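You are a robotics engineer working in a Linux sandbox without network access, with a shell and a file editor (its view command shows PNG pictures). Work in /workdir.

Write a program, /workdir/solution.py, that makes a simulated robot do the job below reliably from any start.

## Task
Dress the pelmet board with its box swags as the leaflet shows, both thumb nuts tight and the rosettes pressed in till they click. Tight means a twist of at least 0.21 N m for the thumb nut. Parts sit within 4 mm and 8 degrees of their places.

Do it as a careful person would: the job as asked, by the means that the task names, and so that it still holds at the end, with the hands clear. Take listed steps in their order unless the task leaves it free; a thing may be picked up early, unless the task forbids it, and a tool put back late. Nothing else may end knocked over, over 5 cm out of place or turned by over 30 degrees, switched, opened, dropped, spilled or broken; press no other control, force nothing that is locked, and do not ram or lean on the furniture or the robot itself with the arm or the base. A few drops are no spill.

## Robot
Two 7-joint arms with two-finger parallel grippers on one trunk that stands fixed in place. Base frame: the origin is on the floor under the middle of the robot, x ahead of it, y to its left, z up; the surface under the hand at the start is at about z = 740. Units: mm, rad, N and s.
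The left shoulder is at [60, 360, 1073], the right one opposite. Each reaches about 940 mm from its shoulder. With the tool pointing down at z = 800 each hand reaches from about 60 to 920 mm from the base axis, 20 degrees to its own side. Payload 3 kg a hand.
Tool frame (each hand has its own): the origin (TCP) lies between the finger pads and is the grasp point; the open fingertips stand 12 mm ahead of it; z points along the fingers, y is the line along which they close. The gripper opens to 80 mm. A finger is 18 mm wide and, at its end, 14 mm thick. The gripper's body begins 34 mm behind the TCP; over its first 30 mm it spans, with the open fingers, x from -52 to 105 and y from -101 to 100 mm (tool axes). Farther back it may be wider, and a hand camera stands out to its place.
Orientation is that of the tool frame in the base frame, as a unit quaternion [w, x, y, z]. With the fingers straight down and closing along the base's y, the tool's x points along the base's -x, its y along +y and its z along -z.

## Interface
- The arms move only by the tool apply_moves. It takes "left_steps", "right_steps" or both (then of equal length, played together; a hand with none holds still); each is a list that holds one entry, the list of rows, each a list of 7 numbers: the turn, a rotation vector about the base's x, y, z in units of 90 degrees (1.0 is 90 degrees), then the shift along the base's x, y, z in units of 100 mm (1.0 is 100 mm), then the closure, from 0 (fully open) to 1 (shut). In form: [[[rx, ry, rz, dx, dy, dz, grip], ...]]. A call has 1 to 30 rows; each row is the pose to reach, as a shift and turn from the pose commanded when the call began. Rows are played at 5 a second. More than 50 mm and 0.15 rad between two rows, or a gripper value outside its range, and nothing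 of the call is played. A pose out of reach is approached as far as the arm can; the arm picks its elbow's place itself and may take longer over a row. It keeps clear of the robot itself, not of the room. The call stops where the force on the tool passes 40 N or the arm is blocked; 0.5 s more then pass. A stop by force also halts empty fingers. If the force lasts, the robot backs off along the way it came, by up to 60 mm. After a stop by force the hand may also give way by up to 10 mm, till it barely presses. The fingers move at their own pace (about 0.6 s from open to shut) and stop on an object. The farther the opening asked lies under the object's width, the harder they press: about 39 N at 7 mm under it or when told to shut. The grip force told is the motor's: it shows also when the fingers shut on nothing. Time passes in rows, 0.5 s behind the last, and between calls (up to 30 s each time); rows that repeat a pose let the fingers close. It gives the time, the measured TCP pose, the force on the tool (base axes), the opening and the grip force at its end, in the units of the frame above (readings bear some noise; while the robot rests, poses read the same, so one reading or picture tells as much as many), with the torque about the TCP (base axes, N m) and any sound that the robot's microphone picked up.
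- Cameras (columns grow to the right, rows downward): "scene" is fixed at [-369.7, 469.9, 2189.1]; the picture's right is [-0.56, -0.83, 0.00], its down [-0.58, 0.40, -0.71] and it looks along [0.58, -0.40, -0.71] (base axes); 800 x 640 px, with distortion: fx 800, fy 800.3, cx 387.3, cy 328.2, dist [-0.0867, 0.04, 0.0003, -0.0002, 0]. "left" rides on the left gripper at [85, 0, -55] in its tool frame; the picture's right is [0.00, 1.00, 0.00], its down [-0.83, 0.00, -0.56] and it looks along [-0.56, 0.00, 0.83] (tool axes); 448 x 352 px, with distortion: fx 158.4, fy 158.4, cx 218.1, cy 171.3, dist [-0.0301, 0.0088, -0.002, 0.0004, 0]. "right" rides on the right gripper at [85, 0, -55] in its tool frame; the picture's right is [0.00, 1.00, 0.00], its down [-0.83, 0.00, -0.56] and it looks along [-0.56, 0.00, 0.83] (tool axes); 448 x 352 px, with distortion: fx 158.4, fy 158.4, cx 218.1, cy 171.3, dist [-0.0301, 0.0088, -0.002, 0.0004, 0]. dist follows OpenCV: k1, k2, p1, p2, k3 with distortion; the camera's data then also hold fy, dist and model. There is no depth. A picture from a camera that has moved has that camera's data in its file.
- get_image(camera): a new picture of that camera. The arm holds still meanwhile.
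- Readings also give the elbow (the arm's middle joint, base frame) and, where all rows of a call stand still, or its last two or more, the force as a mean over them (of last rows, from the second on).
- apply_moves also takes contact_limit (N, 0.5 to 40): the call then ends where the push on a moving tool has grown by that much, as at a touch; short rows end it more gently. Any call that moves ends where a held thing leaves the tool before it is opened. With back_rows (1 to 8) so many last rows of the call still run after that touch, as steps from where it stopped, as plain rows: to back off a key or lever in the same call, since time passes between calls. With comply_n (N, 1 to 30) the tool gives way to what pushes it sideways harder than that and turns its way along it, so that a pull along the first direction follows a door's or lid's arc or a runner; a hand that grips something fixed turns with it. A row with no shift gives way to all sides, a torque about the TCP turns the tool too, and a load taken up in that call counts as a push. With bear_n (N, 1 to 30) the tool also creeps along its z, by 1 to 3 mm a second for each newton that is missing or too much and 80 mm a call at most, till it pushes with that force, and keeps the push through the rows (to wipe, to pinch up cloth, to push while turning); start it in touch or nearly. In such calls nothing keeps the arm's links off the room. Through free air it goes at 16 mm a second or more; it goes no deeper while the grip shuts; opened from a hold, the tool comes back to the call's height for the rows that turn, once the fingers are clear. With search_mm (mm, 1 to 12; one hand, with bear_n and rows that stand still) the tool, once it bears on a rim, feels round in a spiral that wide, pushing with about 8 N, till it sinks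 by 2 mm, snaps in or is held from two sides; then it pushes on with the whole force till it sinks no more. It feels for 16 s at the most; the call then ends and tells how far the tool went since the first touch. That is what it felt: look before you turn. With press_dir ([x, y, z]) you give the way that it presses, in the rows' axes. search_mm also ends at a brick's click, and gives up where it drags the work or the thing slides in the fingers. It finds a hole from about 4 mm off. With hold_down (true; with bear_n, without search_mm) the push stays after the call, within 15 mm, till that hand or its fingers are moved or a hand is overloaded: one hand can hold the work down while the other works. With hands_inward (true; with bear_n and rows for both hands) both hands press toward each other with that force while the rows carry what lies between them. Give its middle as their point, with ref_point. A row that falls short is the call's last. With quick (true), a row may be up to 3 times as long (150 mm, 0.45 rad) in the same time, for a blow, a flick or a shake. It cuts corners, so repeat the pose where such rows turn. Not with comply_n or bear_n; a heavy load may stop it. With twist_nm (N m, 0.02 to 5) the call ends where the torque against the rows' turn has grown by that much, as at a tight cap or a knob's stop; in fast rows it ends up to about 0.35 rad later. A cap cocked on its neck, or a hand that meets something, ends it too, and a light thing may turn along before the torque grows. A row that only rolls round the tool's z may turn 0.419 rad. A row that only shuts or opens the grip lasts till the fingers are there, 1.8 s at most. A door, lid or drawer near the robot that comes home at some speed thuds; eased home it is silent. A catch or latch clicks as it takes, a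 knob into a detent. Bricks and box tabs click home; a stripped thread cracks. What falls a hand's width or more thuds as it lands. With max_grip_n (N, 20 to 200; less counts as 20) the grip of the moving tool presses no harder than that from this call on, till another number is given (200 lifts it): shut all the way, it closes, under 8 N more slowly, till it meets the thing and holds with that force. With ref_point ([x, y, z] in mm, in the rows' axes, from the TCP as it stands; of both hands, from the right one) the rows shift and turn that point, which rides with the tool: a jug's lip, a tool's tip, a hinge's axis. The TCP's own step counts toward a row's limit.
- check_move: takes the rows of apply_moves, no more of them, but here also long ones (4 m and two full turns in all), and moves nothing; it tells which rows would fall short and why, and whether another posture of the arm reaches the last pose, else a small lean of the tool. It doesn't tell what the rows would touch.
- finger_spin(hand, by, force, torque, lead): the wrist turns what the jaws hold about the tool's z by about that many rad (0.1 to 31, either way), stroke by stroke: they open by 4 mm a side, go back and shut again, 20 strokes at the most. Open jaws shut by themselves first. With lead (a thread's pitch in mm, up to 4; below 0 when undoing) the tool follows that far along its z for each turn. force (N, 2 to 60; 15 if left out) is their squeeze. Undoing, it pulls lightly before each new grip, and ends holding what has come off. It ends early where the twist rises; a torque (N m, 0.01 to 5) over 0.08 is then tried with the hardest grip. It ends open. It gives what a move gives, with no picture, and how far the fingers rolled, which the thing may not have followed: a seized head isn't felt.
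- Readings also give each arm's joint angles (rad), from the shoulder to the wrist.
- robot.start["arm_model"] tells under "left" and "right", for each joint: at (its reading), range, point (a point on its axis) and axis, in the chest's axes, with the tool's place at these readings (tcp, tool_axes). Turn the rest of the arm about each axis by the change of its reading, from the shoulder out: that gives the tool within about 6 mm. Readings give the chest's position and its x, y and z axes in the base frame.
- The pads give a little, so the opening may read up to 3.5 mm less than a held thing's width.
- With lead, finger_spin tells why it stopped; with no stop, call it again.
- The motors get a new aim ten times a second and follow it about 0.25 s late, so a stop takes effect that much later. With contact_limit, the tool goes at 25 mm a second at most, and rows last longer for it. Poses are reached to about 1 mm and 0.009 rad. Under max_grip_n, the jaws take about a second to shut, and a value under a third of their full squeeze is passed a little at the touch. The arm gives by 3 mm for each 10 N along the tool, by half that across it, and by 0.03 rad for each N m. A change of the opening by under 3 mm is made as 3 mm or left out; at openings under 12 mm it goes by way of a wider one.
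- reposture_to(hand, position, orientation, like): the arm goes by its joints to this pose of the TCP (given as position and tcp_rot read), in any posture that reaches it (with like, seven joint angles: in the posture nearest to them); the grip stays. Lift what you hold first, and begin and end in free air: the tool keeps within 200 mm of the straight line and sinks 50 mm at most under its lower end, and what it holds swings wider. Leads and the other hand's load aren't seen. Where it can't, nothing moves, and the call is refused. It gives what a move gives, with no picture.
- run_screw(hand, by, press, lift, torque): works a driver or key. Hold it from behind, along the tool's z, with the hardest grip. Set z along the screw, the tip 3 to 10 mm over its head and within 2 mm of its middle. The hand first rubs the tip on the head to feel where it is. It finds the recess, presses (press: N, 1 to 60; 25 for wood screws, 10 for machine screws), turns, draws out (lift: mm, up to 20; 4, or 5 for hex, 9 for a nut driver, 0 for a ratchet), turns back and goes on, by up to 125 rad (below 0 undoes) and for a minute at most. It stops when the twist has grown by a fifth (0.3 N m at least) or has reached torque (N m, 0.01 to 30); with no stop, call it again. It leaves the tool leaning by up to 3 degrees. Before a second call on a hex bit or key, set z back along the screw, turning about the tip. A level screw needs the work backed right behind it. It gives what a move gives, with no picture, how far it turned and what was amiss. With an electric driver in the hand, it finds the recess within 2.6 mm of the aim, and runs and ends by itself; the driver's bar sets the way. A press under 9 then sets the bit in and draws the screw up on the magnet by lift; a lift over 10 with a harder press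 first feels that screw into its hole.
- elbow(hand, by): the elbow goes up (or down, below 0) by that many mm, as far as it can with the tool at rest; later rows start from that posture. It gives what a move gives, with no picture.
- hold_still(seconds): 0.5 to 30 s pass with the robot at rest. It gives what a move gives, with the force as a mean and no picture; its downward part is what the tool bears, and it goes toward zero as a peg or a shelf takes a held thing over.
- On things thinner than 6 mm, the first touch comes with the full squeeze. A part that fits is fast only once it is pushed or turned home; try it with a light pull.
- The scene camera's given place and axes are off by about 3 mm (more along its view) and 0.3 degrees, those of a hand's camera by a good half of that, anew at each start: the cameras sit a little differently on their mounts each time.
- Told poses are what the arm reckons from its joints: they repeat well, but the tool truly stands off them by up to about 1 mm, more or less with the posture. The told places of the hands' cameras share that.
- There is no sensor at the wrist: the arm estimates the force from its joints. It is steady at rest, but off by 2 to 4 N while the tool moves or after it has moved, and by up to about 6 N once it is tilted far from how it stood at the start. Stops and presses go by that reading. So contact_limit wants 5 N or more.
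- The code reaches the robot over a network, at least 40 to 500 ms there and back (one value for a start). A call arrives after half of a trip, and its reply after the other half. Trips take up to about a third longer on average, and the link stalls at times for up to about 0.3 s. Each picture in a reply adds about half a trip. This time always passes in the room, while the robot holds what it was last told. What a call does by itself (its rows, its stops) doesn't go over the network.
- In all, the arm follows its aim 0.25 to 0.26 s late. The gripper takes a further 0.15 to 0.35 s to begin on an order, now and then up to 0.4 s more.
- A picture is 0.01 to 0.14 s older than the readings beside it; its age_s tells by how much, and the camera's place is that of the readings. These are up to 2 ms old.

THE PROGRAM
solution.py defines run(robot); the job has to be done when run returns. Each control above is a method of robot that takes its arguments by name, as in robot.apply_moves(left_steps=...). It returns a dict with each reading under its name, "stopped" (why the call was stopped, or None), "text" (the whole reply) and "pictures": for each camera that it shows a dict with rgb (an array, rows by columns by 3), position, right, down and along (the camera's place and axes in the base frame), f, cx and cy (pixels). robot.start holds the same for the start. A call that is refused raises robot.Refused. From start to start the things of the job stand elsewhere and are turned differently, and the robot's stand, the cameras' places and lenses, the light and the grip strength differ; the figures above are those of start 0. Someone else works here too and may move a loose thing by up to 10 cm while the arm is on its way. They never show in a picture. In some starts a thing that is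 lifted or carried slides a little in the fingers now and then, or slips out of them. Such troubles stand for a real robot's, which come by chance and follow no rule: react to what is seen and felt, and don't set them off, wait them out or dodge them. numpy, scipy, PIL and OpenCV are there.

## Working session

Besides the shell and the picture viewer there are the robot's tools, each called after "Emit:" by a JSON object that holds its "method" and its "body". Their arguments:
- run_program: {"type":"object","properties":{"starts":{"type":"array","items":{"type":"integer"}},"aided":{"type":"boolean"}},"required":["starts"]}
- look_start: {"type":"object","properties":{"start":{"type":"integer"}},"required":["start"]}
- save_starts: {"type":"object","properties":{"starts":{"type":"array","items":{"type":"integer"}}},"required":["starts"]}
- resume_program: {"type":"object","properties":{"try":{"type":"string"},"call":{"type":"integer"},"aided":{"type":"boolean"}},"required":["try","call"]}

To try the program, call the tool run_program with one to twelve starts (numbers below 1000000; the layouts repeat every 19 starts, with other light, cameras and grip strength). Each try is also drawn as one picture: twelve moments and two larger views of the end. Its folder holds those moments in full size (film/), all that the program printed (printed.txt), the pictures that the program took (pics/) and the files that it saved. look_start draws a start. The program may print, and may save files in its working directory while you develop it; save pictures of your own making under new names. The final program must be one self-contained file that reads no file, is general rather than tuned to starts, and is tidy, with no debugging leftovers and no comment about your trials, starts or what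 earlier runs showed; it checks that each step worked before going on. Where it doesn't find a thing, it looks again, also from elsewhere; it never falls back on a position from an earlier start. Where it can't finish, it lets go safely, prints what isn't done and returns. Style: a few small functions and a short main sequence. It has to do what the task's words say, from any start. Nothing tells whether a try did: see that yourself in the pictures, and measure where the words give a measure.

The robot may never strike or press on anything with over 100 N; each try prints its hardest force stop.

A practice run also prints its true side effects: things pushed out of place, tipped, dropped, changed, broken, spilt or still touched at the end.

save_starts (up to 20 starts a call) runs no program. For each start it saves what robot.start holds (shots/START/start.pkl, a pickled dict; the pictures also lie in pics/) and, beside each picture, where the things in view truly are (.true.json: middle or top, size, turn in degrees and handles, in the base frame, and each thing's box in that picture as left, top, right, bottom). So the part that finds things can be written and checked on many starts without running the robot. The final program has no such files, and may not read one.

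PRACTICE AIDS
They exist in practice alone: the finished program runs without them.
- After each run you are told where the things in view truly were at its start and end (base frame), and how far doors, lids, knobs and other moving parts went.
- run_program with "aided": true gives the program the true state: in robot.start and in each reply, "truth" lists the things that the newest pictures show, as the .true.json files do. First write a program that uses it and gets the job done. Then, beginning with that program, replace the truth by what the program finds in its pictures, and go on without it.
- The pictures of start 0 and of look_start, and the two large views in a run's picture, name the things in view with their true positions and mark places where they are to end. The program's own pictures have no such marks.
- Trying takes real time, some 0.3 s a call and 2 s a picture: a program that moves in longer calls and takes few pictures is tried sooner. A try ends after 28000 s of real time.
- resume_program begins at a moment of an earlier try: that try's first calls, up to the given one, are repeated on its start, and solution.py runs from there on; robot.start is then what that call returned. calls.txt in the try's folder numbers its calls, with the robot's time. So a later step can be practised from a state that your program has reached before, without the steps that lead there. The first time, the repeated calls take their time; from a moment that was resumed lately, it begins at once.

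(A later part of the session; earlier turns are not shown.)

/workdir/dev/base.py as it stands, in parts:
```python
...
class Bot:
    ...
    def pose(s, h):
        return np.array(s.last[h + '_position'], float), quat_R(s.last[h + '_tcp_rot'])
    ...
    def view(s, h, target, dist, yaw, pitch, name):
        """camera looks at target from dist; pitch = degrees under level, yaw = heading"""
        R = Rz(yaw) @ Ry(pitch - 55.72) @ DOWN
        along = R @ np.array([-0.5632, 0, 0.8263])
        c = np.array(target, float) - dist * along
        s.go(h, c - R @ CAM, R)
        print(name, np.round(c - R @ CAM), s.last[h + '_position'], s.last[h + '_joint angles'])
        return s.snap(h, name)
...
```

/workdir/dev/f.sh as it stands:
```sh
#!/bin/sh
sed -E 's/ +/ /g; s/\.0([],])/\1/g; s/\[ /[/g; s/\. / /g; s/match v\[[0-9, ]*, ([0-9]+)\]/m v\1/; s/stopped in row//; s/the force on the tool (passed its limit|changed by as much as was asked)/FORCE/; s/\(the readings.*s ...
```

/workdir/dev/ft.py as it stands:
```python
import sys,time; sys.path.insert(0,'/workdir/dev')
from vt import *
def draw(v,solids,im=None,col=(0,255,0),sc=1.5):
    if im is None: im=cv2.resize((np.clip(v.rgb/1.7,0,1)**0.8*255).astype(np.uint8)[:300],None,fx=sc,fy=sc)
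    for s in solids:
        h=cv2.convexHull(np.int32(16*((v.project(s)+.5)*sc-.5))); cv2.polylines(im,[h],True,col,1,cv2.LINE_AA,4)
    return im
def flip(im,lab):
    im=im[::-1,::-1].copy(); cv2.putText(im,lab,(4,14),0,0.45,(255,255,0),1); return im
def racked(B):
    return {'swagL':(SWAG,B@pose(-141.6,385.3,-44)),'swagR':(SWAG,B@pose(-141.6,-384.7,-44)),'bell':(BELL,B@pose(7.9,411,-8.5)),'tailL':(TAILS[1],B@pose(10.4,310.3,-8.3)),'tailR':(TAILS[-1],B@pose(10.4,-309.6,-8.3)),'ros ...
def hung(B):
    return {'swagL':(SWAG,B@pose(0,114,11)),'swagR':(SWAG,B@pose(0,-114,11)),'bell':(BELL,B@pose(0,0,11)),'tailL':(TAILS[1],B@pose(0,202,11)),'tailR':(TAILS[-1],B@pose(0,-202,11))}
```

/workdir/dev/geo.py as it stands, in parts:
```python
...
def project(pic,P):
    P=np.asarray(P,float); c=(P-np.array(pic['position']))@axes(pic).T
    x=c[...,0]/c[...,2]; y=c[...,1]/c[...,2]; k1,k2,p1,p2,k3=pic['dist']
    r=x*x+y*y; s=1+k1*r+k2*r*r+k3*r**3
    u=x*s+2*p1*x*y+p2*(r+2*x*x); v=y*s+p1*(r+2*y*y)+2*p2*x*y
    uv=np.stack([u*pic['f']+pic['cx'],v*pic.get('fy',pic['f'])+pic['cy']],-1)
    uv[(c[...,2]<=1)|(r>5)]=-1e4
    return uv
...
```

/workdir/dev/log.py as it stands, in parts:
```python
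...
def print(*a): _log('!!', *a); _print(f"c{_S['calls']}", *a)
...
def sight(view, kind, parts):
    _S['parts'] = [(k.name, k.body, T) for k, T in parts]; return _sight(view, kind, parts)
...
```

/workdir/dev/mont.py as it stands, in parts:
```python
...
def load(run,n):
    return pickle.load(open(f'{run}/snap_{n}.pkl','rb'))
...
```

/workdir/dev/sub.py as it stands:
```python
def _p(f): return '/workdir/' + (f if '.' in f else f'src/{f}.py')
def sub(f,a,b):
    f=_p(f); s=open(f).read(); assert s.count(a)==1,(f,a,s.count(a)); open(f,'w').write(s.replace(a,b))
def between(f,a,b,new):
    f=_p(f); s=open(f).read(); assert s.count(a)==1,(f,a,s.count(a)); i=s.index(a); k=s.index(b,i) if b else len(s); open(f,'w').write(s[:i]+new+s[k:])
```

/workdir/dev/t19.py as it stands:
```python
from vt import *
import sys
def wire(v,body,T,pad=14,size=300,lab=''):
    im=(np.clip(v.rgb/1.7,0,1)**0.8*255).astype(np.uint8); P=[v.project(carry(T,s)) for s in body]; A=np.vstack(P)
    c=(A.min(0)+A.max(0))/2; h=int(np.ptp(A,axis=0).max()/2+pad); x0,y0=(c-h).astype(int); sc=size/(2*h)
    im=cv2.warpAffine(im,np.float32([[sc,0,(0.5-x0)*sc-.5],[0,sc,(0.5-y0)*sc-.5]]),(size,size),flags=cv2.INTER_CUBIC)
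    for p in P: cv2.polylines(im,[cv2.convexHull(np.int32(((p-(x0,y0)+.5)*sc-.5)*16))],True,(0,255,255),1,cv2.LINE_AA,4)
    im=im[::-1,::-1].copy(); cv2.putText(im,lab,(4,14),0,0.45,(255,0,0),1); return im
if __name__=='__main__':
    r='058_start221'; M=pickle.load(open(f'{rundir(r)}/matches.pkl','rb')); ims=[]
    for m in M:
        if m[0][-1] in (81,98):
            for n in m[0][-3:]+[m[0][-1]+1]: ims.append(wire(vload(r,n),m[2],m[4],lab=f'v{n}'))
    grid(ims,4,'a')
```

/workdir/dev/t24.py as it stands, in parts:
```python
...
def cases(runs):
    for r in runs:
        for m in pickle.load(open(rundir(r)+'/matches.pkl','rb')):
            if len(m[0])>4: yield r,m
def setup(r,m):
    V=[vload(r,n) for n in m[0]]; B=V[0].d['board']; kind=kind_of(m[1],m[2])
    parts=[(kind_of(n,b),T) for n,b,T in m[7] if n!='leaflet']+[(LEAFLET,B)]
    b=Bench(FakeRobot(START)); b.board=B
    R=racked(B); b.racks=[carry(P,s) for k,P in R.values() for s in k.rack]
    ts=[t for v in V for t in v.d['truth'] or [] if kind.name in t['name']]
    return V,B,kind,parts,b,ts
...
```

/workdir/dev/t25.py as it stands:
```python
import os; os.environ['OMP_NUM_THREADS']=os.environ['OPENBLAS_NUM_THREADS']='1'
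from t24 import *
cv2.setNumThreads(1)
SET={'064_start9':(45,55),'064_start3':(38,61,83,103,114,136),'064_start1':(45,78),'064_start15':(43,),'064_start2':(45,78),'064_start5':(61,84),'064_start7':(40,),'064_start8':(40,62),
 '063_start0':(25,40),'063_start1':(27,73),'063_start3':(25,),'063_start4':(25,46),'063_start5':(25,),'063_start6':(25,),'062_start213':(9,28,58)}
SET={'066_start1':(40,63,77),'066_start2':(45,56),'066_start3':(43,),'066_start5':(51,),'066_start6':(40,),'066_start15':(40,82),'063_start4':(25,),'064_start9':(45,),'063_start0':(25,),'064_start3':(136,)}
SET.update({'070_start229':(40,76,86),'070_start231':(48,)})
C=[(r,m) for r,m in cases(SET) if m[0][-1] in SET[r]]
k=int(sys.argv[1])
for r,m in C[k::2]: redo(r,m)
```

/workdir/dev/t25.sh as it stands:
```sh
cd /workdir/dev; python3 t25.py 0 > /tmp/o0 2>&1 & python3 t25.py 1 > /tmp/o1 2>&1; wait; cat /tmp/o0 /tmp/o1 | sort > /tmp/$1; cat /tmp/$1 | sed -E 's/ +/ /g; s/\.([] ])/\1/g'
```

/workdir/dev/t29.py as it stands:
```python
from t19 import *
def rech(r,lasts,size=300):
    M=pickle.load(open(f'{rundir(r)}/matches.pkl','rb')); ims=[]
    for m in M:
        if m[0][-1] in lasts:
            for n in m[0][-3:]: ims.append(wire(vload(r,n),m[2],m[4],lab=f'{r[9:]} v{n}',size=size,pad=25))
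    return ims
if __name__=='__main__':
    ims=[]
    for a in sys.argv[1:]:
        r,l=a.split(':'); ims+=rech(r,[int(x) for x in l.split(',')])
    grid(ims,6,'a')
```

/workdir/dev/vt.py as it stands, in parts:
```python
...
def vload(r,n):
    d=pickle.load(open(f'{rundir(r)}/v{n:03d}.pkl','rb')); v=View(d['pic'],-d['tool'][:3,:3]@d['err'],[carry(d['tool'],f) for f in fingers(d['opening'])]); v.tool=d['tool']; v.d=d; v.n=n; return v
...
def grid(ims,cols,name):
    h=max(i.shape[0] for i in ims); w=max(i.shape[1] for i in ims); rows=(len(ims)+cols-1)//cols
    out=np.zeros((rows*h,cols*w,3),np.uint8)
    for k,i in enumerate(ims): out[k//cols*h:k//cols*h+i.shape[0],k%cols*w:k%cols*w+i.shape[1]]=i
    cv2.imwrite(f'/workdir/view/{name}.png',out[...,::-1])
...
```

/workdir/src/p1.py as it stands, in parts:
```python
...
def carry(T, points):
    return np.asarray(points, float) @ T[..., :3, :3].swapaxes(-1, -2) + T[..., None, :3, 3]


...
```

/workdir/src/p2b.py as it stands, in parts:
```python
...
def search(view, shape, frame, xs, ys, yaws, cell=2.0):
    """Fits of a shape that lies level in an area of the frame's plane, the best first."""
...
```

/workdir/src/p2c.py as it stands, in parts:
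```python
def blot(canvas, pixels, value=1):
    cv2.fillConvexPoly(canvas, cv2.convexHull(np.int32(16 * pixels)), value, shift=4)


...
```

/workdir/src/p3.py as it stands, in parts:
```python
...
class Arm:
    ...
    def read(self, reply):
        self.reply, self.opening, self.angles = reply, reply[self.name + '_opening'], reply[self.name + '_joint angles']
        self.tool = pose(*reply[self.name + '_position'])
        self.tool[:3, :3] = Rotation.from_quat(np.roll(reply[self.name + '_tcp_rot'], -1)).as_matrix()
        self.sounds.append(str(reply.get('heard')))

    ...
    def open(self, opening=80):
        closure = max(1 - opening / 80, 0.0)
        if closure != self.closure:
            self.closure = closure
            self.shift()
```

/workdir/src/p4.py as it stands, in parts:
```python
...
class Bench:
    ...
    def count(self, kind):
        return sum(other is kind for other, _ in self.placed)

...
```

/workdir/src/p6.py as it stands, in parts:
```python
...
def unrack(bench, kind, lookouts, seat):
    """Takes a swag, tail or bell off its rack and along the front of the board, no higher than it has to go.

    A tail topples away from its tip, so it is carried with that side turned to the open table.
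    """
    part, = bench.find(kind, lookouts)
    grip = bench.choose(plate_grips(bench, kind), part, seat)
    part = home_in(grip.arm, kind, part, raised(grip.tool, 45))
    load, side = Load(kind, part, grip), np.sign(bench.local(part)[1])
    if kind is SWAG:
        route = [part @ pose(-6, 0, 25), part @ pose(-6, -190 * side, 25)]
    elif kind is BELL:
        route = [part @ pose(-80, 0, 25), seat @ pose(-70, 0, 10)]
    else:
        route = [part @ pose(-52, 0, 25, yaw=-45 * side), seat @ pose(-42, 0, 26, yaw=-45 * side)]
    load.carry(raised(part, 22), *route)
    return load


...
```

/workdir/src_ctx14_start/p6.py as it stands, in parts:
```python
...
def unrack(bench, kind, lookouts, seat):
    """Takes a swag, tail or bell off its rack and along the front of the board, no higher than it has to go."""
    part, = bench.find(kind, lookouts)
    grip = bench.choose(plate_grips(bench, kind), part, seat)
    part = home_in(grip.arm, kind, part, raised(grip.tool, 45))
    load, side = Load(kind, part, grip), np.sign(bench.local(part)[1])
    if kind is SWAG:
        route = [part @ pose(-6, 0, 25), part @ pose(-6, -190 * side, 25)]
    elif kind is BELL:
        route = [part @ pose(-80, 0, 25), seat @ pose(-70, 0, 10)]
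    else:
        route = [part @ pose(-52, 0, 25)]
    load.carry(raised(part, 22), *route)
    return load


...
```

```bash
cd /workdir/dev; cat > t35.py <<'EOF'
from pt import *
import glob,re
for r in sorted(glob.glob('/workdir/runs/066*')+glob.glob('/workdir/runs/072*')+glob.glob('/workdir/runs/064*')):
    n=os.path.basename(r); M={m[0][-1]:m for m in pickle.load(open(r+'/matches.pkl','rb')) if len(m[0])>4} if os.path.exists(r+'/matches.pkl') else {}
    drop=None; L=open(r+'/log.txt').read().split('\n'); out=[]
    for i,l in enumerate(L):
        if 'DROP tail' in l: drop=np.array(re.findall(r'-?\d+',l)[:3],float)
        m=re.search(r'match v\[([0-9, ]*)\] q',l)
        if m and drop is not None and len(v:=eval('['+m.group(1)+']'))>4:
            B=vload(n,v[0]).d['board']; T=inv(B)@M[v[-1]][4]; s=np.sign(drop[1]); f=np.array([1,s,1]); p=carry(T,[(-14,0,-5),(-29,31*s,-168)])*f
            first=next((x for x in L[i+1:i+3] if 'PLAN' in x or '!!' in x),''); res='NONE' if 'reach' in first else 'loose' if "L'" in first else 'chain%d'%first.count("('") 
            print(n[:3],n[9:].ljust(2),'drop',(drop*f)[:2].astype(int),'plate',p[0,:2].round().astype(int),'tip',p[1,:2].round().astype(int),{0:'back' if T[2,0]<0 else 'face',1:'edge',2:'head'}[abs(T[2,:3]).argmax()],res); drop=None
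EOF
python3 t35.py | sed -E 's/ +/ /g; s/\[ /[/g'
```

```text
064 1 drop [-70 202] plate [-48 78] tip [-24 242] back loose
064 15 drop [-62 296] plate [-77 155] tip [-52 320] edge NONE
064 2 drop [-70 201] plate [-42 67] tip [4 226] back loose
064 3 drop [-70 202] plate [-61 24] tip [-58 190] back loose
064 3 drop [-70 231] plate [-63 126] tip [-15 284] back loose
064 5 drop [-71 291] plate [-127 156] tip [-111 318] edge chain3
064 5 drop [-69 202] plate [-63 34] tip [22 177] back loose
064 8 drop [-70 202] plate [-62 43] tip [-9 200] back loose
064 9 drop [-70 202] plate [47 187] tip [-24 80] head chain0
066 0 drop [-42 229] plate [-89 134] tip [-71 296] face chain3
066 1 drop [-42 229] plate [-86 122] tip [-120 285] face chain3
066 1 drop [-42 228] plate [-103 99] tip [-117 265] face chain3
066 12 drop [-42 201] plate [-79 40] tip [-50 199] edge chain3
066 15 drop [-43 311] plate [-173 177] tip [-101 328] face chain3
066 2 drop [-42 256] plate [-51 101] tip [-209 152] face loose
066 3 drop [-43 230] plate [-54 83] tip [-86 61] head chain2
066 5 drop [-42 201] plate [-83 77] tip [-70 120] head loose
066 6 drop [-42 256] plate [-104 146] tip [-138 309] face chain3
066 6 drop [-41 202] plate [-65 50] tip [-100 35] head chain3
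066 8 drop [-43 256] plate [-107 158] tip [-86 320] face chain3
066 9 drop [-42 229] plate [-71 70] tip [-102 49] head chain2
072 1 drop [-42 256] plate [-96 184] tip [-84 349] face chain3
072 1 drop [-42 201] plate [-69 219] tip [95 248] face loose
072 15 drop [-20 310] plate [-112 256] tip [-20 395] face chain3
072 15 drop [-43 310] plate [-69 224] tip [-46 387] back NONE
072 3 drop [-42 229] plate [-43 110] tip [-25 274] back loose
072 4 drop [-43 229] plate [-61 90] tip [24 232] back loose
072 4 drop [-19 309] plate [-141 248] tip [-90 407] face NONE
072 6 drop [-42 229] plate [-118 143] tip [-74 299] face chain3
072 6 drop [-42 256] plate [-55 172] tip [-12 332] back loose
072 6 drop [-42 256] plate [-85 185] tip [-35 340] edge loose
072 8 drop [-41 311] plate [-97 214] tip [-21 358] edge chain3
```

```bash
cd /workdir; cat > /tmp/e8.py <<'EOF'
import sys; sys.path.insert(0,'/workdir/dev')
from sub import *
sub('p6', "        route = [part @ pose(-52, 0, 25, yaw=-45 * side), seat @ pose(-42, 0, 26, yaw=-45 * side)]\n", "        route = [part @ pose(-52, 0, 25)]\n")
sub('p6', '''go.

    A tail topples away from its tip, so it is carried with that side turned to the open table.
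    """''', 'go."""')
EOF
python3 /tmp/e8.py; awk '/DROP/{p=1} p' runs/072_start8/log.txt | grep -E "PLAN|RE |match.*([0-9], [0-9]+, [0-9]+, [0-9]+, [0-9]+, [0-9]+\])|open/|!!" | sed -E 's/F \[[^]]*\]//' | dev/f.sh 150 | tr -d "'," | grep -vE " o (79|80)" | head -30
```

```text
 c166 t328 l open/apply_ [-51.12 320 22.19 0.17 0.05 -134.6 ] o 0.0 
!! the held thing left the tool
 c167 t330 l open/apply_ [-51.12 320 22.19 0.17 0.05 -134.6 ] o 58.8 
 c199 m v40 q 0.78 centre [-53 280 -153.] up [0 1 -0.02] TRUE [-53 280 -152.] tilt 90 vs 91 12s
 PLAN [(r [3 21 -5] [0.5 -0.9 0] 12) (l [-29 16 -134] [-0.9 0 0.5] 30) (r [-14 0 5] [0 0 -1] 50)] down [0.43 -0.26 -0.87]
 c206 m v41 RE centre [-53 280 -152.] up [0.01 1 -0.02] TRUE [-53 280 -152.] tilt 90 vs 91 moved [2 1 -0 -0 1 0.]
 c207 t447 r open/apply_ [-102.18 216.12 -94.3 -7.37 -29.74 -32.86] o 30.2 
 c209 t451 r open/apply_ [-81.29 204.34 -132.11 -7.95 -29.59 -31.65] o 12.0 
 c221 m v44 RE centre [-139 168 249.] up [0.44 0.88 -0.18] TRUE [-142 162 248.] tilt 101 vs 100 moved [3 -1 0 -0 -1 -2.]
 c223 t487 l open/apply_ [-198.09 202.77 287.39 -61.66 -7.45 5.51] o 47.8 
 c225 t492 l open/apply_ [-191.61 164.78 264.56 -61.34 -7.44 5.74] o 34.0 
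 c226 t493 r open/apply_ [-60.32 142.61 258.74 44.37 -44.26 60.22] o 21.0 
!! the tail is not where it was
 c254 t556 l open/apply_ [-69.29 529.86 -47.54 19.05 -30.09 63.13] o 39.4 
 c286 m v57 q 0.52 centre [-64 548 -162.] up [0.98 0.17 0.13] TRUE [-61 545 -158.] tilt 90 vs 82 13s
 PLAN [(l [11 -0 -10] [-0.9 0 0.5] 64) (r [-14 0 5] [0 0 -1] 50)] down [0.43 0.46 -0.78] out [-9 -9 26.] 1s
 c292 m v58 RE centre [-64 547 -162.] up [0.97 0.18 0.13] TRUE [-61 545 -158.] tilt 90 vs 82 moved [-0 -1 -1 1 0 -0.]
 c294 t671 l open/apply_ [-35.04 611.11 -128.58 11.09 -39.48 61.54] o 0.0 
!! the fingers missed the tail
 c330 m v68 q 0.50 centre [-56 552 -161.] up [0.96 0.21 0.16] TRUE [-51 550 -158.] tilt 90 vs 81 14s
 PLAN [(l [11 -0 -10] [-0.9 0 0.5] 64) (r [-14 0 5] [0 0 -1] 50)] down [0.53 0.38 -0.76] out [-11 -8 25.] 2s
 c336 m v69 RE centre [-55 559 -162.] up [0.97 0.19 0.16] TRUE [-51 550 -158.] tilt 90 vs 81 moved [-2 2 5 -4 -1 1.]
 c338 t797 l open/apply_ [-12.54 613.99 -125.87 6.67 -41.93 48.26] o 0.0 
!! the fingers missed the tail
```

```bash
cd /workdir/dev; grep -E " RE " ../runs/072_start8/log.txt | sed -E 's/.*v\[(.*)\] RE.*/\1/' | tr '\n' ';'; python3 t29.py 072_start8:41,44,58,69
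```

```text
39, 40, 41;42, 43, 44;56, 57, 58;67, 68, 69;
```

View /workdir/view/a.png

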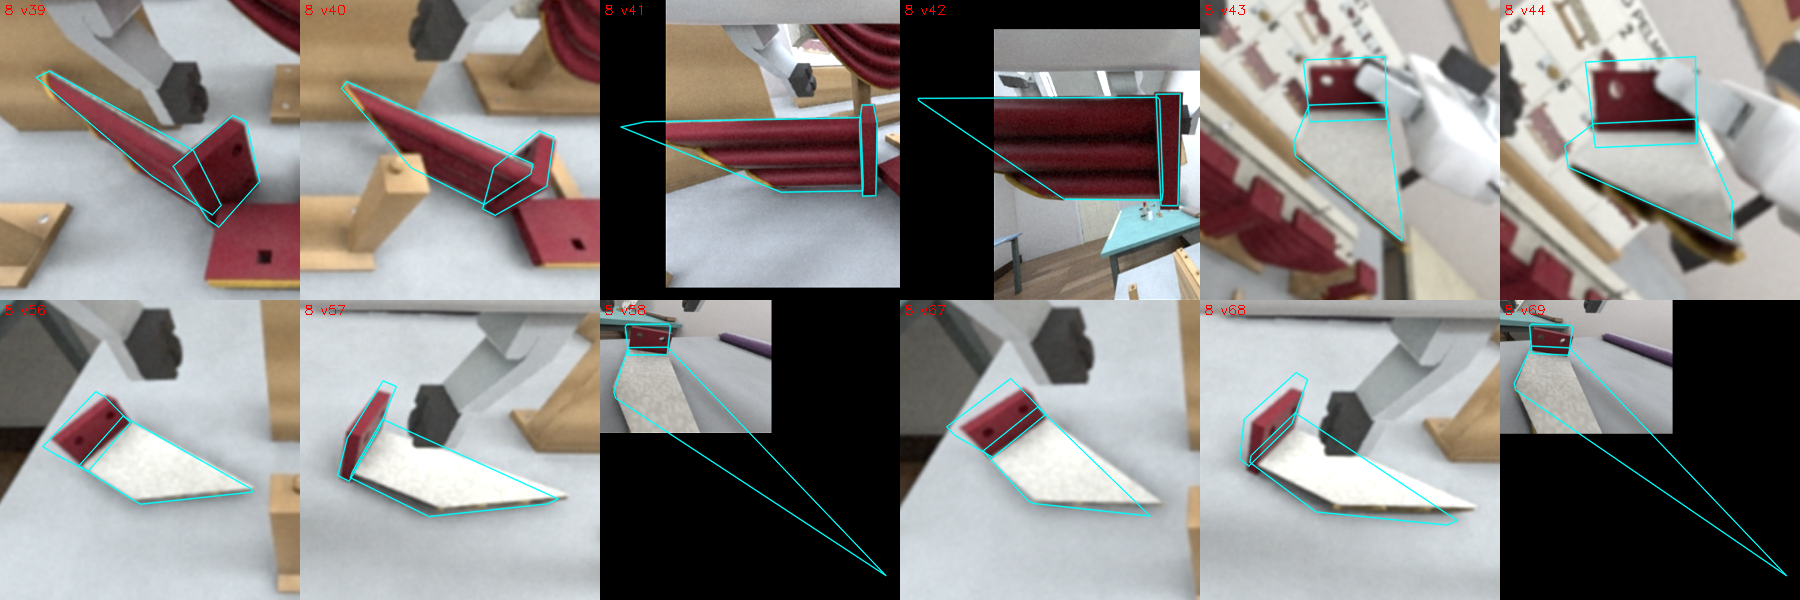

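```bash
cd /workdir/dev; cat > t31.py <<'EOF'
from t24 import *
r=sys.argv[1]; m=[m for _,m in cases([r]) if m[0][-1]==int(sys.argv[2])][0]
V,B,kind,parts,b,ts=setup(r,m); S=[sight(v,kind,parts) for v in V]; ims=[]
for v,c in [S[0]]+S[4:]:
    px=v.project(carry(m[4],np.vstack(kind.body))); c0=((px.min(0)+px.max(0))/2).astype(int); h=int(np.ptp(px,axis=0).max()/2+12)
    def crop(im): return cv2.resize(cv2.getRectSubPix(im,(2*h,2*h),tuple(map(float,c0))),(220,220),interpolation=cv2.INTER_NEAREST)[::-1,::-1].copy()
    ims+=[crop(np.uint8(v.d['pic']['rgb']))]+[crop(np.uint8(np.dstack([128+127*np.clip(k*g,-1,1)]*3))) for k,g in zip(c,(1,2))]
grid(ims,6,'a')
EOF
python3 t31.py 072_start8 57
```

```text
(no output)
```

View /workdir/view/a.png

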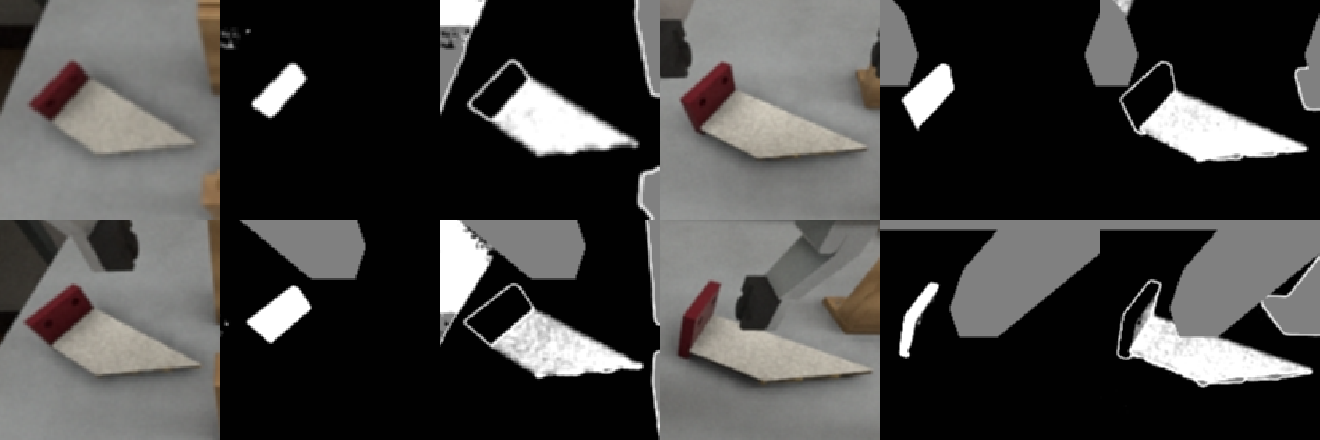

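```bash
cd /workdir; cat > /tmp/e9.py <<'EOF'
import sys; sys.path.insert(0,'/workdir/dev')
from sub import *
between('p2c', "    from_behind = inv(", "        x, y, width, height", '''    sums = []
    for index, eye in enumerate(inv(view.to_camera @ poses)[:, :3, 3]):
        canvas, layers = np.zeros(clue.shape[1:], np.uint8), [(pixels, 1) for pixels in (fronts, *others)]
        if kind.cloth is not None and eye[0] > lining[0, 0]:
            layers.insert(2 if eye[2] < lining[:, 2].max() else 1, (backs, 2))
        for pixels, value in layers:
            blot(canvas, pixels[index], value)
''')
EOF
python3 /tmp/e9.py; cd dev; sed -i "s/^C=\[/SET.update({'072_start8':(57,68),'072_start1':(40,58),'072_start4':(73,93),'072_start6':(62,)}); del SET['063_start4'], SET['070_start231']\nC=[/" t25.py; time sh t25.sh n14b
```

```text
063 0 25 swag q 0.91/0.93 [-131 181 -164] t83 err 3/2 dt 2
064 3 136 tail q 0.60/0.64 [-154 -199 -169] t69 err 12/6 dt 0
064 9 45 tail q 0.77/0.82 [-114 -130 -128] t92 err 7/7 dt 2
066 1 40 tail q 0.80/0.75 [ -87 202 -141] t92 err 5/5 dt 2
066 1 63 tail q 0.78/0.74 [ -99 -180 -135] t107 err 9/8 dt 3
066 1 77 tail q 0.46/0.63 [-149 -560 -163] t88 err 7/5 dt -2
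066 15 40 tail q 0.60/0.61 [-129 243 -126] t100 err 6/5 dt -0
066 15 82 tail q 0.73/0.72 [-144 148 -140] t91 err 2/5 dt -4
066 2 45 tail q 0.71/0.71 [-121 -136 -132] t108 err 2/2 dt -1
066 2 56 tail q 0.69/0.23 [-133 -142 -127] t106 err 63/64 dt 1
066 3 43 tail q 0.50/0.63 [ -58 84 -103] t178 err 3/2 dt -2
066 5 51 tail q 0.62/0.51 [-185 122 -79] t163 err 14/13 dt -12
066 6 40 tail q 0.67/0.59 [ -99 225 -144] t88 err 5/3 dt -2
070 229 40 tail q 0.70/0.77 [ -52 127 -151] t91 none
070 229 76 tail q 0.31/0.32 [-125 576 -160] t87 none
070 229 86 tail q 0.33/0.32 [-125 575 -158] t87 none
072 1 40 tail q 0.76/0.71 [ -75 260 -149] t86 err 9/4 dt 1
072 1 58 tail q 0.64/0.71 [ 9 219 -147] t96 err 13/7 dt 6
072 4 73 tail q 0.21/0.49 [ -74 -552 -153] t90 err 40/3 dt -0
072 4 93 tail q 0.76/0.74 [-106 -319 -151] t97 err 8/3 dt 2
072 6 62 tail q 0.08/0.31 [ -76 -555 -155] t90 err 34/3 dt 0
072 8 57 tail q 0.65/0.62 [ -62 547 -164] t86 err 4/6 dt -4
072 8 68 tail q 0.63/0.62 [ -52 551 -165] t86 err 5/6 dt -4
real	4m43.775s
user	9m15.042s
sys	0m1.221s
```

```bash
cd /workdir; ls; wc -l src/*; cat dev/build.sh; cp -r src src_ctx15_start
```

```text
dev
pics
runs
shots
solution.py
src
src_ctx10_start
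src_ctx11_start
src_ctx12_start
src_ctx13_start
src_ctx14_start
src_ctx7_start
start0
view
   79 src/p1.py
   98 src/p1b.py
  113 src/p2.py
   27 src/p2b.py
  119 src/p2c.py
   95 src/p2d.py
  190 src/p3.py
  266 src/p4.py
  164 src/p5.py
  363 src/p6.py
 1514 total
#!/bin/sh
cd /workdir; cat src/p1.py src/p1b.py src/p2.py src/p2b.py src/p2c.py src/p2d.py src/p3.py src/p4.py src/p5.py src/p6.py > solution.py
for f in "$@"; do cat dev/$f.py >> solution.py; done
python3 -c "import ast;ast.parse(open('/workdir/solution.py').read())" && wc -l solution.py
```

```bash
cd /workdir; cat src/p6.py
```

```text
# ---------------------------------------------------------------- the steps

FRONT_X = -125        # the strip is gripped with its holes this far before the pegs
NUT_ROW_X = -195      # nuts that lie in its way wait this far before the pegs
THREAD_LEAD, THREAD_RUN = 1.25, 7.3
NUT_GRIP, NUT_WIDTH = pose(z=2.3) @ DOWN, 29
TIGHT = 0.4           # N m


def plate_grips(bench, kind):
    """Across the plate's depth, beside the stud that stands behind a swag; or leaning, for a long reach."""
    plate = kind.shape[0].points
    centre, (depth, length, _) = plate[:, 0].mean(), np.ptp(plate, axis=0)
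    aside = 24 if kind is SWAG else 0
    grips = [Grip(arm, pose(centre, aside * arm.side, 5, yaw=-90 * arm.side) @ DOWN, depth) for arm in bench.arms]
    if kind is BELL:
        grips += bench.for_both(pose(centre + 4, 0, 6, yaw=180, pitch=-25) @ DOWN, length)
    return grips


def unrack(bench, kind, lookouts, seat):
    """Takes a swag, tail or bell off its rack and along the front of the board, no higher than it has to go."""
    part, = bench.find(kind, lookouts)
    grip = bench.choose(plate_grips(bench, kind), part, seat)
    part = home_in(grip.arm, kind, part, raised(grip.tool, 45))
    load, side = Load(kind, part, grip), np.sign(bench.local(part)[1])
    if kind is SWAG:
        route = [part @ pose(-6, 0, 25), part @ pose(-6, -190 * side, 25)]
    elif kind is BELL:
        route = [part @ pose(-80, 0, 25), seat @ pose(-70, 0, 10)]
    else:
        route = [part @ pose(-52, 0, 25)]
    load.carry(raised(part, 22), *route)
    return load


def hang(bench, kind, y, lookouts):
    """Hangs a swag, tail or bell on the two pegs around y."""
    def locate(view):
        pegs = fit(view, peg_shape([peg for peg in PEG_YS if abs(peg - y) < 40]), bench.board, FIXED)
        return (pegs.pose if pegs.shares.max() > 0.6 else bench.board) @ pose(0, y, PLATE_SEAT)

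    seat = bench.board @ pose(0, y, PLATE_SEAT)
    before = seat @ pose(-42, 0, 26)
    try:
        load = unrack(bench, kind, lookouts, seat)
        load.carry(before)
    except Lost:
        load = retrieve(bench, kind, plate_grips(bench, kind), before)
    seat = load.put_on(locate, engage=11, span=18)
    load.release()
    check_placed(load.arm, kind, seat)
    bench.placed.append((kind, seat))


def see_nut(arm, nut, stand):
    """Which way up a nut lies (None if it leans on something), and its pose."""
    for kind in NUT, UPTURNED_NUT:
        with suppress(Lost):
            return kind, home_in(arm, kind, nut, stand)
    return None, nut


def grip_nut(bench, nut, place, near):
    """Grips a nut with the hand turned clear of everything; in a corner leaning, beside a batten by the upper rim."""
    def room(nuts, tool, shallow):
        way_down = [clearance(hand(80), raised(nuts @ tool @ pose(z=-WAY_IN), z), obstacles) for z in range(0, 240, 40)]
        return np.min([clearance(hand(NUT_WIDTH), nuts @ tool, obstacles) + 2 * shallow, *way_down], axis=0)

    arm, obstacles = bench.choose(bench.for_both(NUT_GRIP), nut, place).arm, bench.obstacles(near)[1:]
    for shallow, lean in product((False, True), (0, 12, 24)):
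        tool = pose(z=6 * shallow + lean / 15 - 4.7, pitch=-lean) @ pose(z=7) @ DOWN
        nuts = bench.board @ pose(*bench.local(nut)) @ [pose(yaw=yaw) for yaw in sorted(range(-90, 91, 10), key=abs)]
        free = room(nuts, tool, shallow).clip(0, 8)
        if free.max() > 3:
            kind, nut = see_nut(arm, nuts[free.argmax()], tool @ pose(z=-WAY_IN))
            if room(nut[None], tool, shallow) > 1.5:
                return Load(kind or NUT, nut, Grip(arm, tool, NUT_WIDTH, loose=not kind), touch=shallow or not kind)
    raise Trouble('the thumb nut lies out of reach')


def clear_nuts(bench, strip):
    """Moves the nuts out of the way of the strip, and of the hand that draws and grips it."""
    strip_y = bench.local(strip)[1]
    for _ in range(TRIES):
        nuts = bench.find(NUT, TABLE_LOOKOUTS, 2)
        blocking = [nut for nut in nuts if bench.local(nut)[0] < bench.local(strip)[0]
                    and (bench.local(nut)[0] > NUT_ROW_X + 12 or abs(bench.local(nut)[1] - strip_y) < 100)]
        if not blocking:
            return
        nut, y = blocking[0], bench.local(blocking[0])[1]
        near = [(STRIP, strip)] + [(NUT, other) for other in nuts if other is not nut]
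        if abs(y) > 150 and not bench.placed:
            near += [(SWAG, swag) for swag in bench.find(SWAG, rack_lookouts(np.sign(y)))]
        places = [bench.board @ pose(NUT_ROW_X, strip_y + 125 * side, NUT.rest) for side in SIDES]
        place = min(places, key=lambda T: distance(T, nut) + 1000 * any(distance(T, other) < 60 for _, other in near))
        load = grip_nut(bench, nut, place, near)
        load.carry(raised(load.origin, 22), raised(place, 22))
        load.set_down(place)
    raise Trouble('the nuts stay in the way of the strip')


def draw_forward(bench, strip):
    """Hooks the open fingers behind the strip and draws it along its battens."""
    arm, hook, *_ = bench.choose(bench.for_both(pose(13, 0, 9.4, pitch=-35) @ DOWN), strip)
    if bench.placed and clearance(hand(80), (strip @ pose(9, 0, 12) @ hook)[None], bodies(bench.placed)) < 2:
        raise Lost('the strip lies under the drapes')
    arm.open()
    strip = home_in(arm, STRIP, strip, pose(-50, 0, 65) @ DOWN)
    arm.move(strip @ pose(-25, 0, 20) @ hook, stride=20)
    arm.creep(strip @ pose(3, 0, 12) @ hook)
    arm.creep(strip @ pose(9) @ hook)
    end = bench.board @ pose(FRONT_X, bench.local(strip)[1], STRIP.rest)
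    try:
        arm.move(end @ pose(5) @ hook, stride=4, contact_limit=20)
    finally:
        arm.move(arm.tool @ inv(hook) @ pose(3, 0, 20) @ hook, stride=10)
        arm.move(end @ pose(5, 0, 50) @ DOWN)


def level_strip(bench, strip):
    """Takes a strip that has tipped off its battens with a deep grip, and lays it back on them."""
    grip = strip_grip(bench)
    strip = home_in(grip.arm, STRIP, strip, pose(-12, 0, 40) @ grip.tool)
    load = Load(STRIP, strip, grip._replace(tool=raised(grip.tool, -9)))
    place = bench.board @ pose(FRONT_X, np.clip(bench.local(strip)[1], -30, 30), STRIP.rest)
    load.carry(raised(strip, 18), raised(place, 18))
    load.set_down(place)


def free_strip(bench):
    """Brings the strip so far from the board that the hand can grip it under the hung parts."""
    for _ in range(TRIES):
        strip, = bench.find(STRIP, TABLE_LOOKOUTS)
        clear_nuts(bench, strip)
        short = bench.local(strip)[0] - FRONT_X
        if short < -4.5:
            level_strip(bench, strip)
        elif short > 3 or abs(heading(inv(bench.board) @ strip)) > 2.5:
            draw_forward(bench, strip)
        else:
            return strip
    raise Trouble('the strip does not come forward')


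def strip_grip(bench):
    """Across the strip, off its middle so that the hand passes beside the bell."""
    grips = [Grip(arm, pose(-13, 60 * arm.side, 3.4, yaw=-90 * arm.side) @ DOWN, 52) for arm in bench.arms]
    return bench.choose(grips, bench.board @ pose(STUD_X, 0, STRIP_SEAT))


def survey(bench):
    """Finds the board, and measures it as the hand that will lay the strip on its studs sees it."""
    bench.find_board()
    arm, tool, *_ = strip_grip(bench)
    arm.travel(bench.board @ pose(-10, 0, 70) @ tool)
    pegs = fit(arm.look(), peg_shape(PEG_YS), bench.board, FIXED[:5] + (0.5,))
    if np.sum(pegs.shares > 0.7) < 4:
        raise Trouble('the pegs are not to be seen')
    bench.board = pegs.pose


def lay_strip(bench):
    """Threads the strip onto both studs, aiming a little to either side after a miss, and lets it down."""
    seat = bench.board @ pose(STUD_X, 0, STRIP_SEAT)
    aims, before = (seat @ pose(y=y) for y in (0, -1, 1, 0)), seat @ pose(-20, 0, 42)
    try:
        strip, grip = free_strip(bench), strip_grip(bench)
        strip = home_in(grip.arm, STRIP, strip, pose(-12, 0, 40) @ grip.tool)
        load = Load(STRIP, strip, grip)
        load.carry(raised(strip, 22), strip @ pose(-8, 0, 35), seat @ pose(-160, 0, 42), before)
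    except Lost:
        load = retrieve(bench, STRIP, [strip_grip(bench)], before)
    load.put_on(lambda view: next(aims), engage=26, span=STUD_Y)
    load.arm.sink(load.height_over(seat, 0) + 1, force=11)
    load.release()
    check_placed(load.arm, STRIP, seat)
    bench.placed.append((STRIP, seat))


def see_strip(bench, view):
    """The pose of the strip on its studs."""
    strip = fit(view, strip_shape(stud=13.5), bench.board @ pose(STUD_X, 0, STRIP_SEAT), FIXED[:5] + (0.3,))
    if strip.shares[0] < 0.4:
        raise Trouble('the strip is not to be seen on the board')
    return strip.pose


def topple_nut(bench):
    """Pushes a nut that stands on its rim over onto its hub, if there is room for that. Returns its pose."""
    nut, = bench.find(STANDING_NUT, TABLE_LOOKOUTS)
    start, end = stroke = np.array([bench.board @ pose(*bench.local(nut @ pose(x, 0, 17))) @ DOWN for x in (-28, 8)])
    if clearance(hand(0), stroke, bench.obstacles()).min() < 0:
        return nut
    arm = bench.choose(bench.for_both(DOWN), nut).arm
    arm.travel(raised(start, 30))
    arm.open(0)
    arm.creep(start)
    arm.creep(end)
    return bench.find(NUT, TABLE_LOOKOUTS)[0]


def loose_nuts(bench):
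    """The nuts on the table, from the front. One that has fallen onto the strip comes first."""
    nuts, wanted = [], 2 - bench.count(NUT)
    with suppress(Lost):
        nuts = sorted(bench.find(NUT, TABLE_LOOKOUTS + rack_lookouts(1, -1), wanted), key=lambda T: bench.local(T)[0])
    for side in SIDES:
        if len(nuts) < wanted:
            view = bench.look_out(-20, side * STUD_Y)
            fits = search(view, NUT.shape, raised(bench.board, STRIP_SEAT + NUT_SEAT), (-30, 60), (-240, 240), [0])
            nuts[:0] = [nut.pose for nut in fits
                        if is_a(NUT, view, nut) and all(distance(nut.pose, T) > 20 for _, T in bench.placed)]
    return nuts or [topple_nut(bench)]


def turn_over(bench, load):
    """Passes an upturned nut to the other hand, which takes it from the other face and crosswise."""
    load.kind, load.held = NUT, load.held @ pose(z=-15, pitch=180, yaw=90)
    load.grip = load.grip._replace(tool=inv(load.held))
    return hand_over(load, Grip(bench.other(load.arm), NUT_GRIP, NUT_WIDTH), bench.placed)


def take_nut(bench, place):
    """Brings a nut to a place over the board, by way of the bare table. There it mends an awkward grip."""
    for _ in range(TRIES):
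        nut, *others = loose_nuts(bench)
        load = grip_nut(bench, nut, place, [(NUT, other) for other in others])
        _, y, z = bench.local(nut)
        bare = load.arm.outward(bench.board @ pose(-150, y.clip(-60, 60), NUT.rest))
        first, aloft = pose(*-22 * load.arm.tool[:3, 2]) @ load.origin, z > 0 or abs(y) > 200
        foot = at_height(first, place[2, 3]) if aloft else raised(bare, 22)
        load.carry(first, foot)
        if load.kind is UPTURNED_NUT:
            load.carry(at_height(foot, SWING_Z))
            turn_over(bench, load).put_back(bench.board)
        elif aloft or np.allclose(load.grip.tool, NUT_GRIP) and not load.grip.loose:
            load.carry(at_height(foot, place[2, 3]), place)
            return load
        else:
            load.set_down(bare)
    raise Trouble('the thumb nut cannot be gripped squarely')


def set_nut(bench, side):
    """Slips a nut over the plain end of a stud."""
    start = pose(0, side * STUD_Y, NUT_SEAT + THREAD_RUN)
    load = take_nut(bench, bench.board @ pose(STUD_X, 0, STRIP_SEAT + 28) @ start)
    seat = load.put_on(lambda view: see_strip(bench, view) @ start, engage=6)
    load.release()
    check_placed(load.arm, NUT, seat)
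    bench.placed.append((NUT, raised(seat, -THREAD_RUN)))


def tighten(bench, side):
    """Spins the nut down its stud, stroke by stroke, till the wrist feels it tight."""
    seat = bench.board @ pose(STUD_X, side * STUD_Y, STRIP_SEAT + NUT_SEAT)
    arm = bench.choose(bench.for_both(NUT_GRIP), seat).arm
    arm.open(46)
    arm.travel(raised(seat @ NUT_GRIP, 50))
    view = arm.look()
    nut = max((fit(view, NUT.shape, raised(seat, height), SEATED) for height in (0, THREAD_RUN)),
              key=lambda found: found.shares.mean())
    if not is_a(NUT, view, nut):
        raise Trouble('the thumb nut is not on its stud')
    axis = bench.board @ pose(*bench.local(nut.pose)) @ NUT_GRIP
    arm.creep(axis)
    for _ in range(6):
        stopped = arm.call('finger_spin', hand=arm.name, by=31, lead=THREAD_LEAD, torque=TIGHT, force=15)
        arm.closure = 1 - arm.opening / 80
        if stopped:
            break
        arm.move(at_height(axis, arm.tool[2, 3]))
    check_placed(arm, NUT, seat)
    if 'torque' not in str(stopped):
        raise Trouble('the thumb nut does not get tight')


def set_rosette(bench, side):
    """Takes a rosette by its arm and sets its peg into a square hole of the strip."""
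    socket = pose(SOCKET_X, side * SOCKET_Y, ROSETTE_SEAT)
    seat = bench.board @ pose(STUD_X, 0, STRIP_SEAT) @ socket
    before = seat @ pose(-10, -30 * side, 40)
    grips = [grip for lean in (0, -6) for grip in bench.for_both(pose(1.8, 0, -2.8, pitch=lean) @ pose(z=12) @ DOWN, 12.2)]
    try:
        part = max(bench.find(ROSETTE, rack_lookouts(-1, 1), 2 - bench.count(ROSETTE)), key=lambda T: distance(T, bench.board))
        grip = bench.choose(grips, part, seat)
        load = Load(ROSETTE, home_in(grip.arm, ROSETTE, part, raised(grip.tool, 50)), grip, touch=True)
        slant = [at_height(part @ pose(-way, -way * np.sign(bench.local(part)[1])), before[2, 3]) for way in (110, 170)]
        load.carry(raised(part, 22), raised(part, 80), *slant, before @ pose(-115), before)
    except Lost:
        load = retrieve(bench, ROSETTE, bench.for_both(pose(-29, 0, 1) @ DOWN, 12.2), before)
    bench.sounds.clear()
    seat = load.put_on(lambda view: see_strip(bench, view) @ socket, engage=10)
    load.release()
    check_placed(load.arm, ROSETTE, seat)
    bench.placed.append((ROSETTE, seat))


def press_rosette(bench, side):
    """Presses on the rosette's arm with the shut fingertips, ever harder, till it clicks."""
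    if bench.clicked():
        return
    seat = bench.board @ pose(STUD_X + SOCKET_X, side * SOCKET_Y, STRIP_SEAT + ROSETTE_SEAT)
    arm, tips, *_ = bench.choose(bench.for_both(pose(z=12) @ DOWN), seat)
    arm.travel(raised(seat @ tips, 30))
    arm.open(0)
    arm.creep(raised(seat @ tips, 7))
    arm.sink(10, force=5)
    for force in (12, 18, 27):
        if not bench.clicked():
            arm.bear(force)
    check_placed(arm, ROSETTE, seat)
    if not bench.clicked():
        raise Trouble('the rosette does not click in')


def attempt(step, bench, *arguments):
    """Does a step. Where that goes wrong, it puts down what is held and begins anew."""
    for tries_left in reversed(range(2 * TRIES)):
        try:
            return step(bench, *arguments)
        except Trouble as trouble:
            print(f'{trouble}; {tries_left} more tries')
            for arm in bench.arms:
                if arm.load:
                    with suppress(Trouble):
                        arm.load.put_back(bench.board)
            if not tries_left:
                raise


STEPS = [('finding the board', survey),
         ('drawing the strip forward', free_strip),
         ('the left swag', hang, SWAG, SWAG_Y, rack_lookouts(1)),
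         ('the right swag', hang, SWAG, -SWAG_Y, rack_lookouts(-1)),
         ('the bell', hang, BELL, 0, rack_lookouts(1, -1)),
         ('the left tail', hang, TAILS[1], TAIL_Y, rack_lookouts(1)),
         ('the right tail', hang, TAILS[-1], -TAIL_Y, rack_lookouts(-1)),
         ('the cover strip', lay_strip),
         ('the right thumb nut', set_nut, -1),
         ('tightening it', tighten, -1),
         ('the left thumb nut', set_nut, 1),
         ('tightening it', tighten, 1),
         ('the left rosette', set_rosette, 1),
         ('pressing it in', press_rosette, 1),
         ('the right rosette', set_rosette, -1),
         ('pressing it in', press_rosette, -1)]


def run(robot):
    bench = Bench(robot)
    for number, (_, step, *arguments) in enumerate(STEPS):
        try:
            attempt(step, bench, *arguments)
        except (Trouble, robot.Refused) as trouble:
            print(f'Gave up: {trouble}. Not done:', ', '.join(name for name, *_ in STEPS[number:]))
            break
    for arm in bench.arms:
        with suppress(Trouble, robot.Refused):
            arm.park()
```

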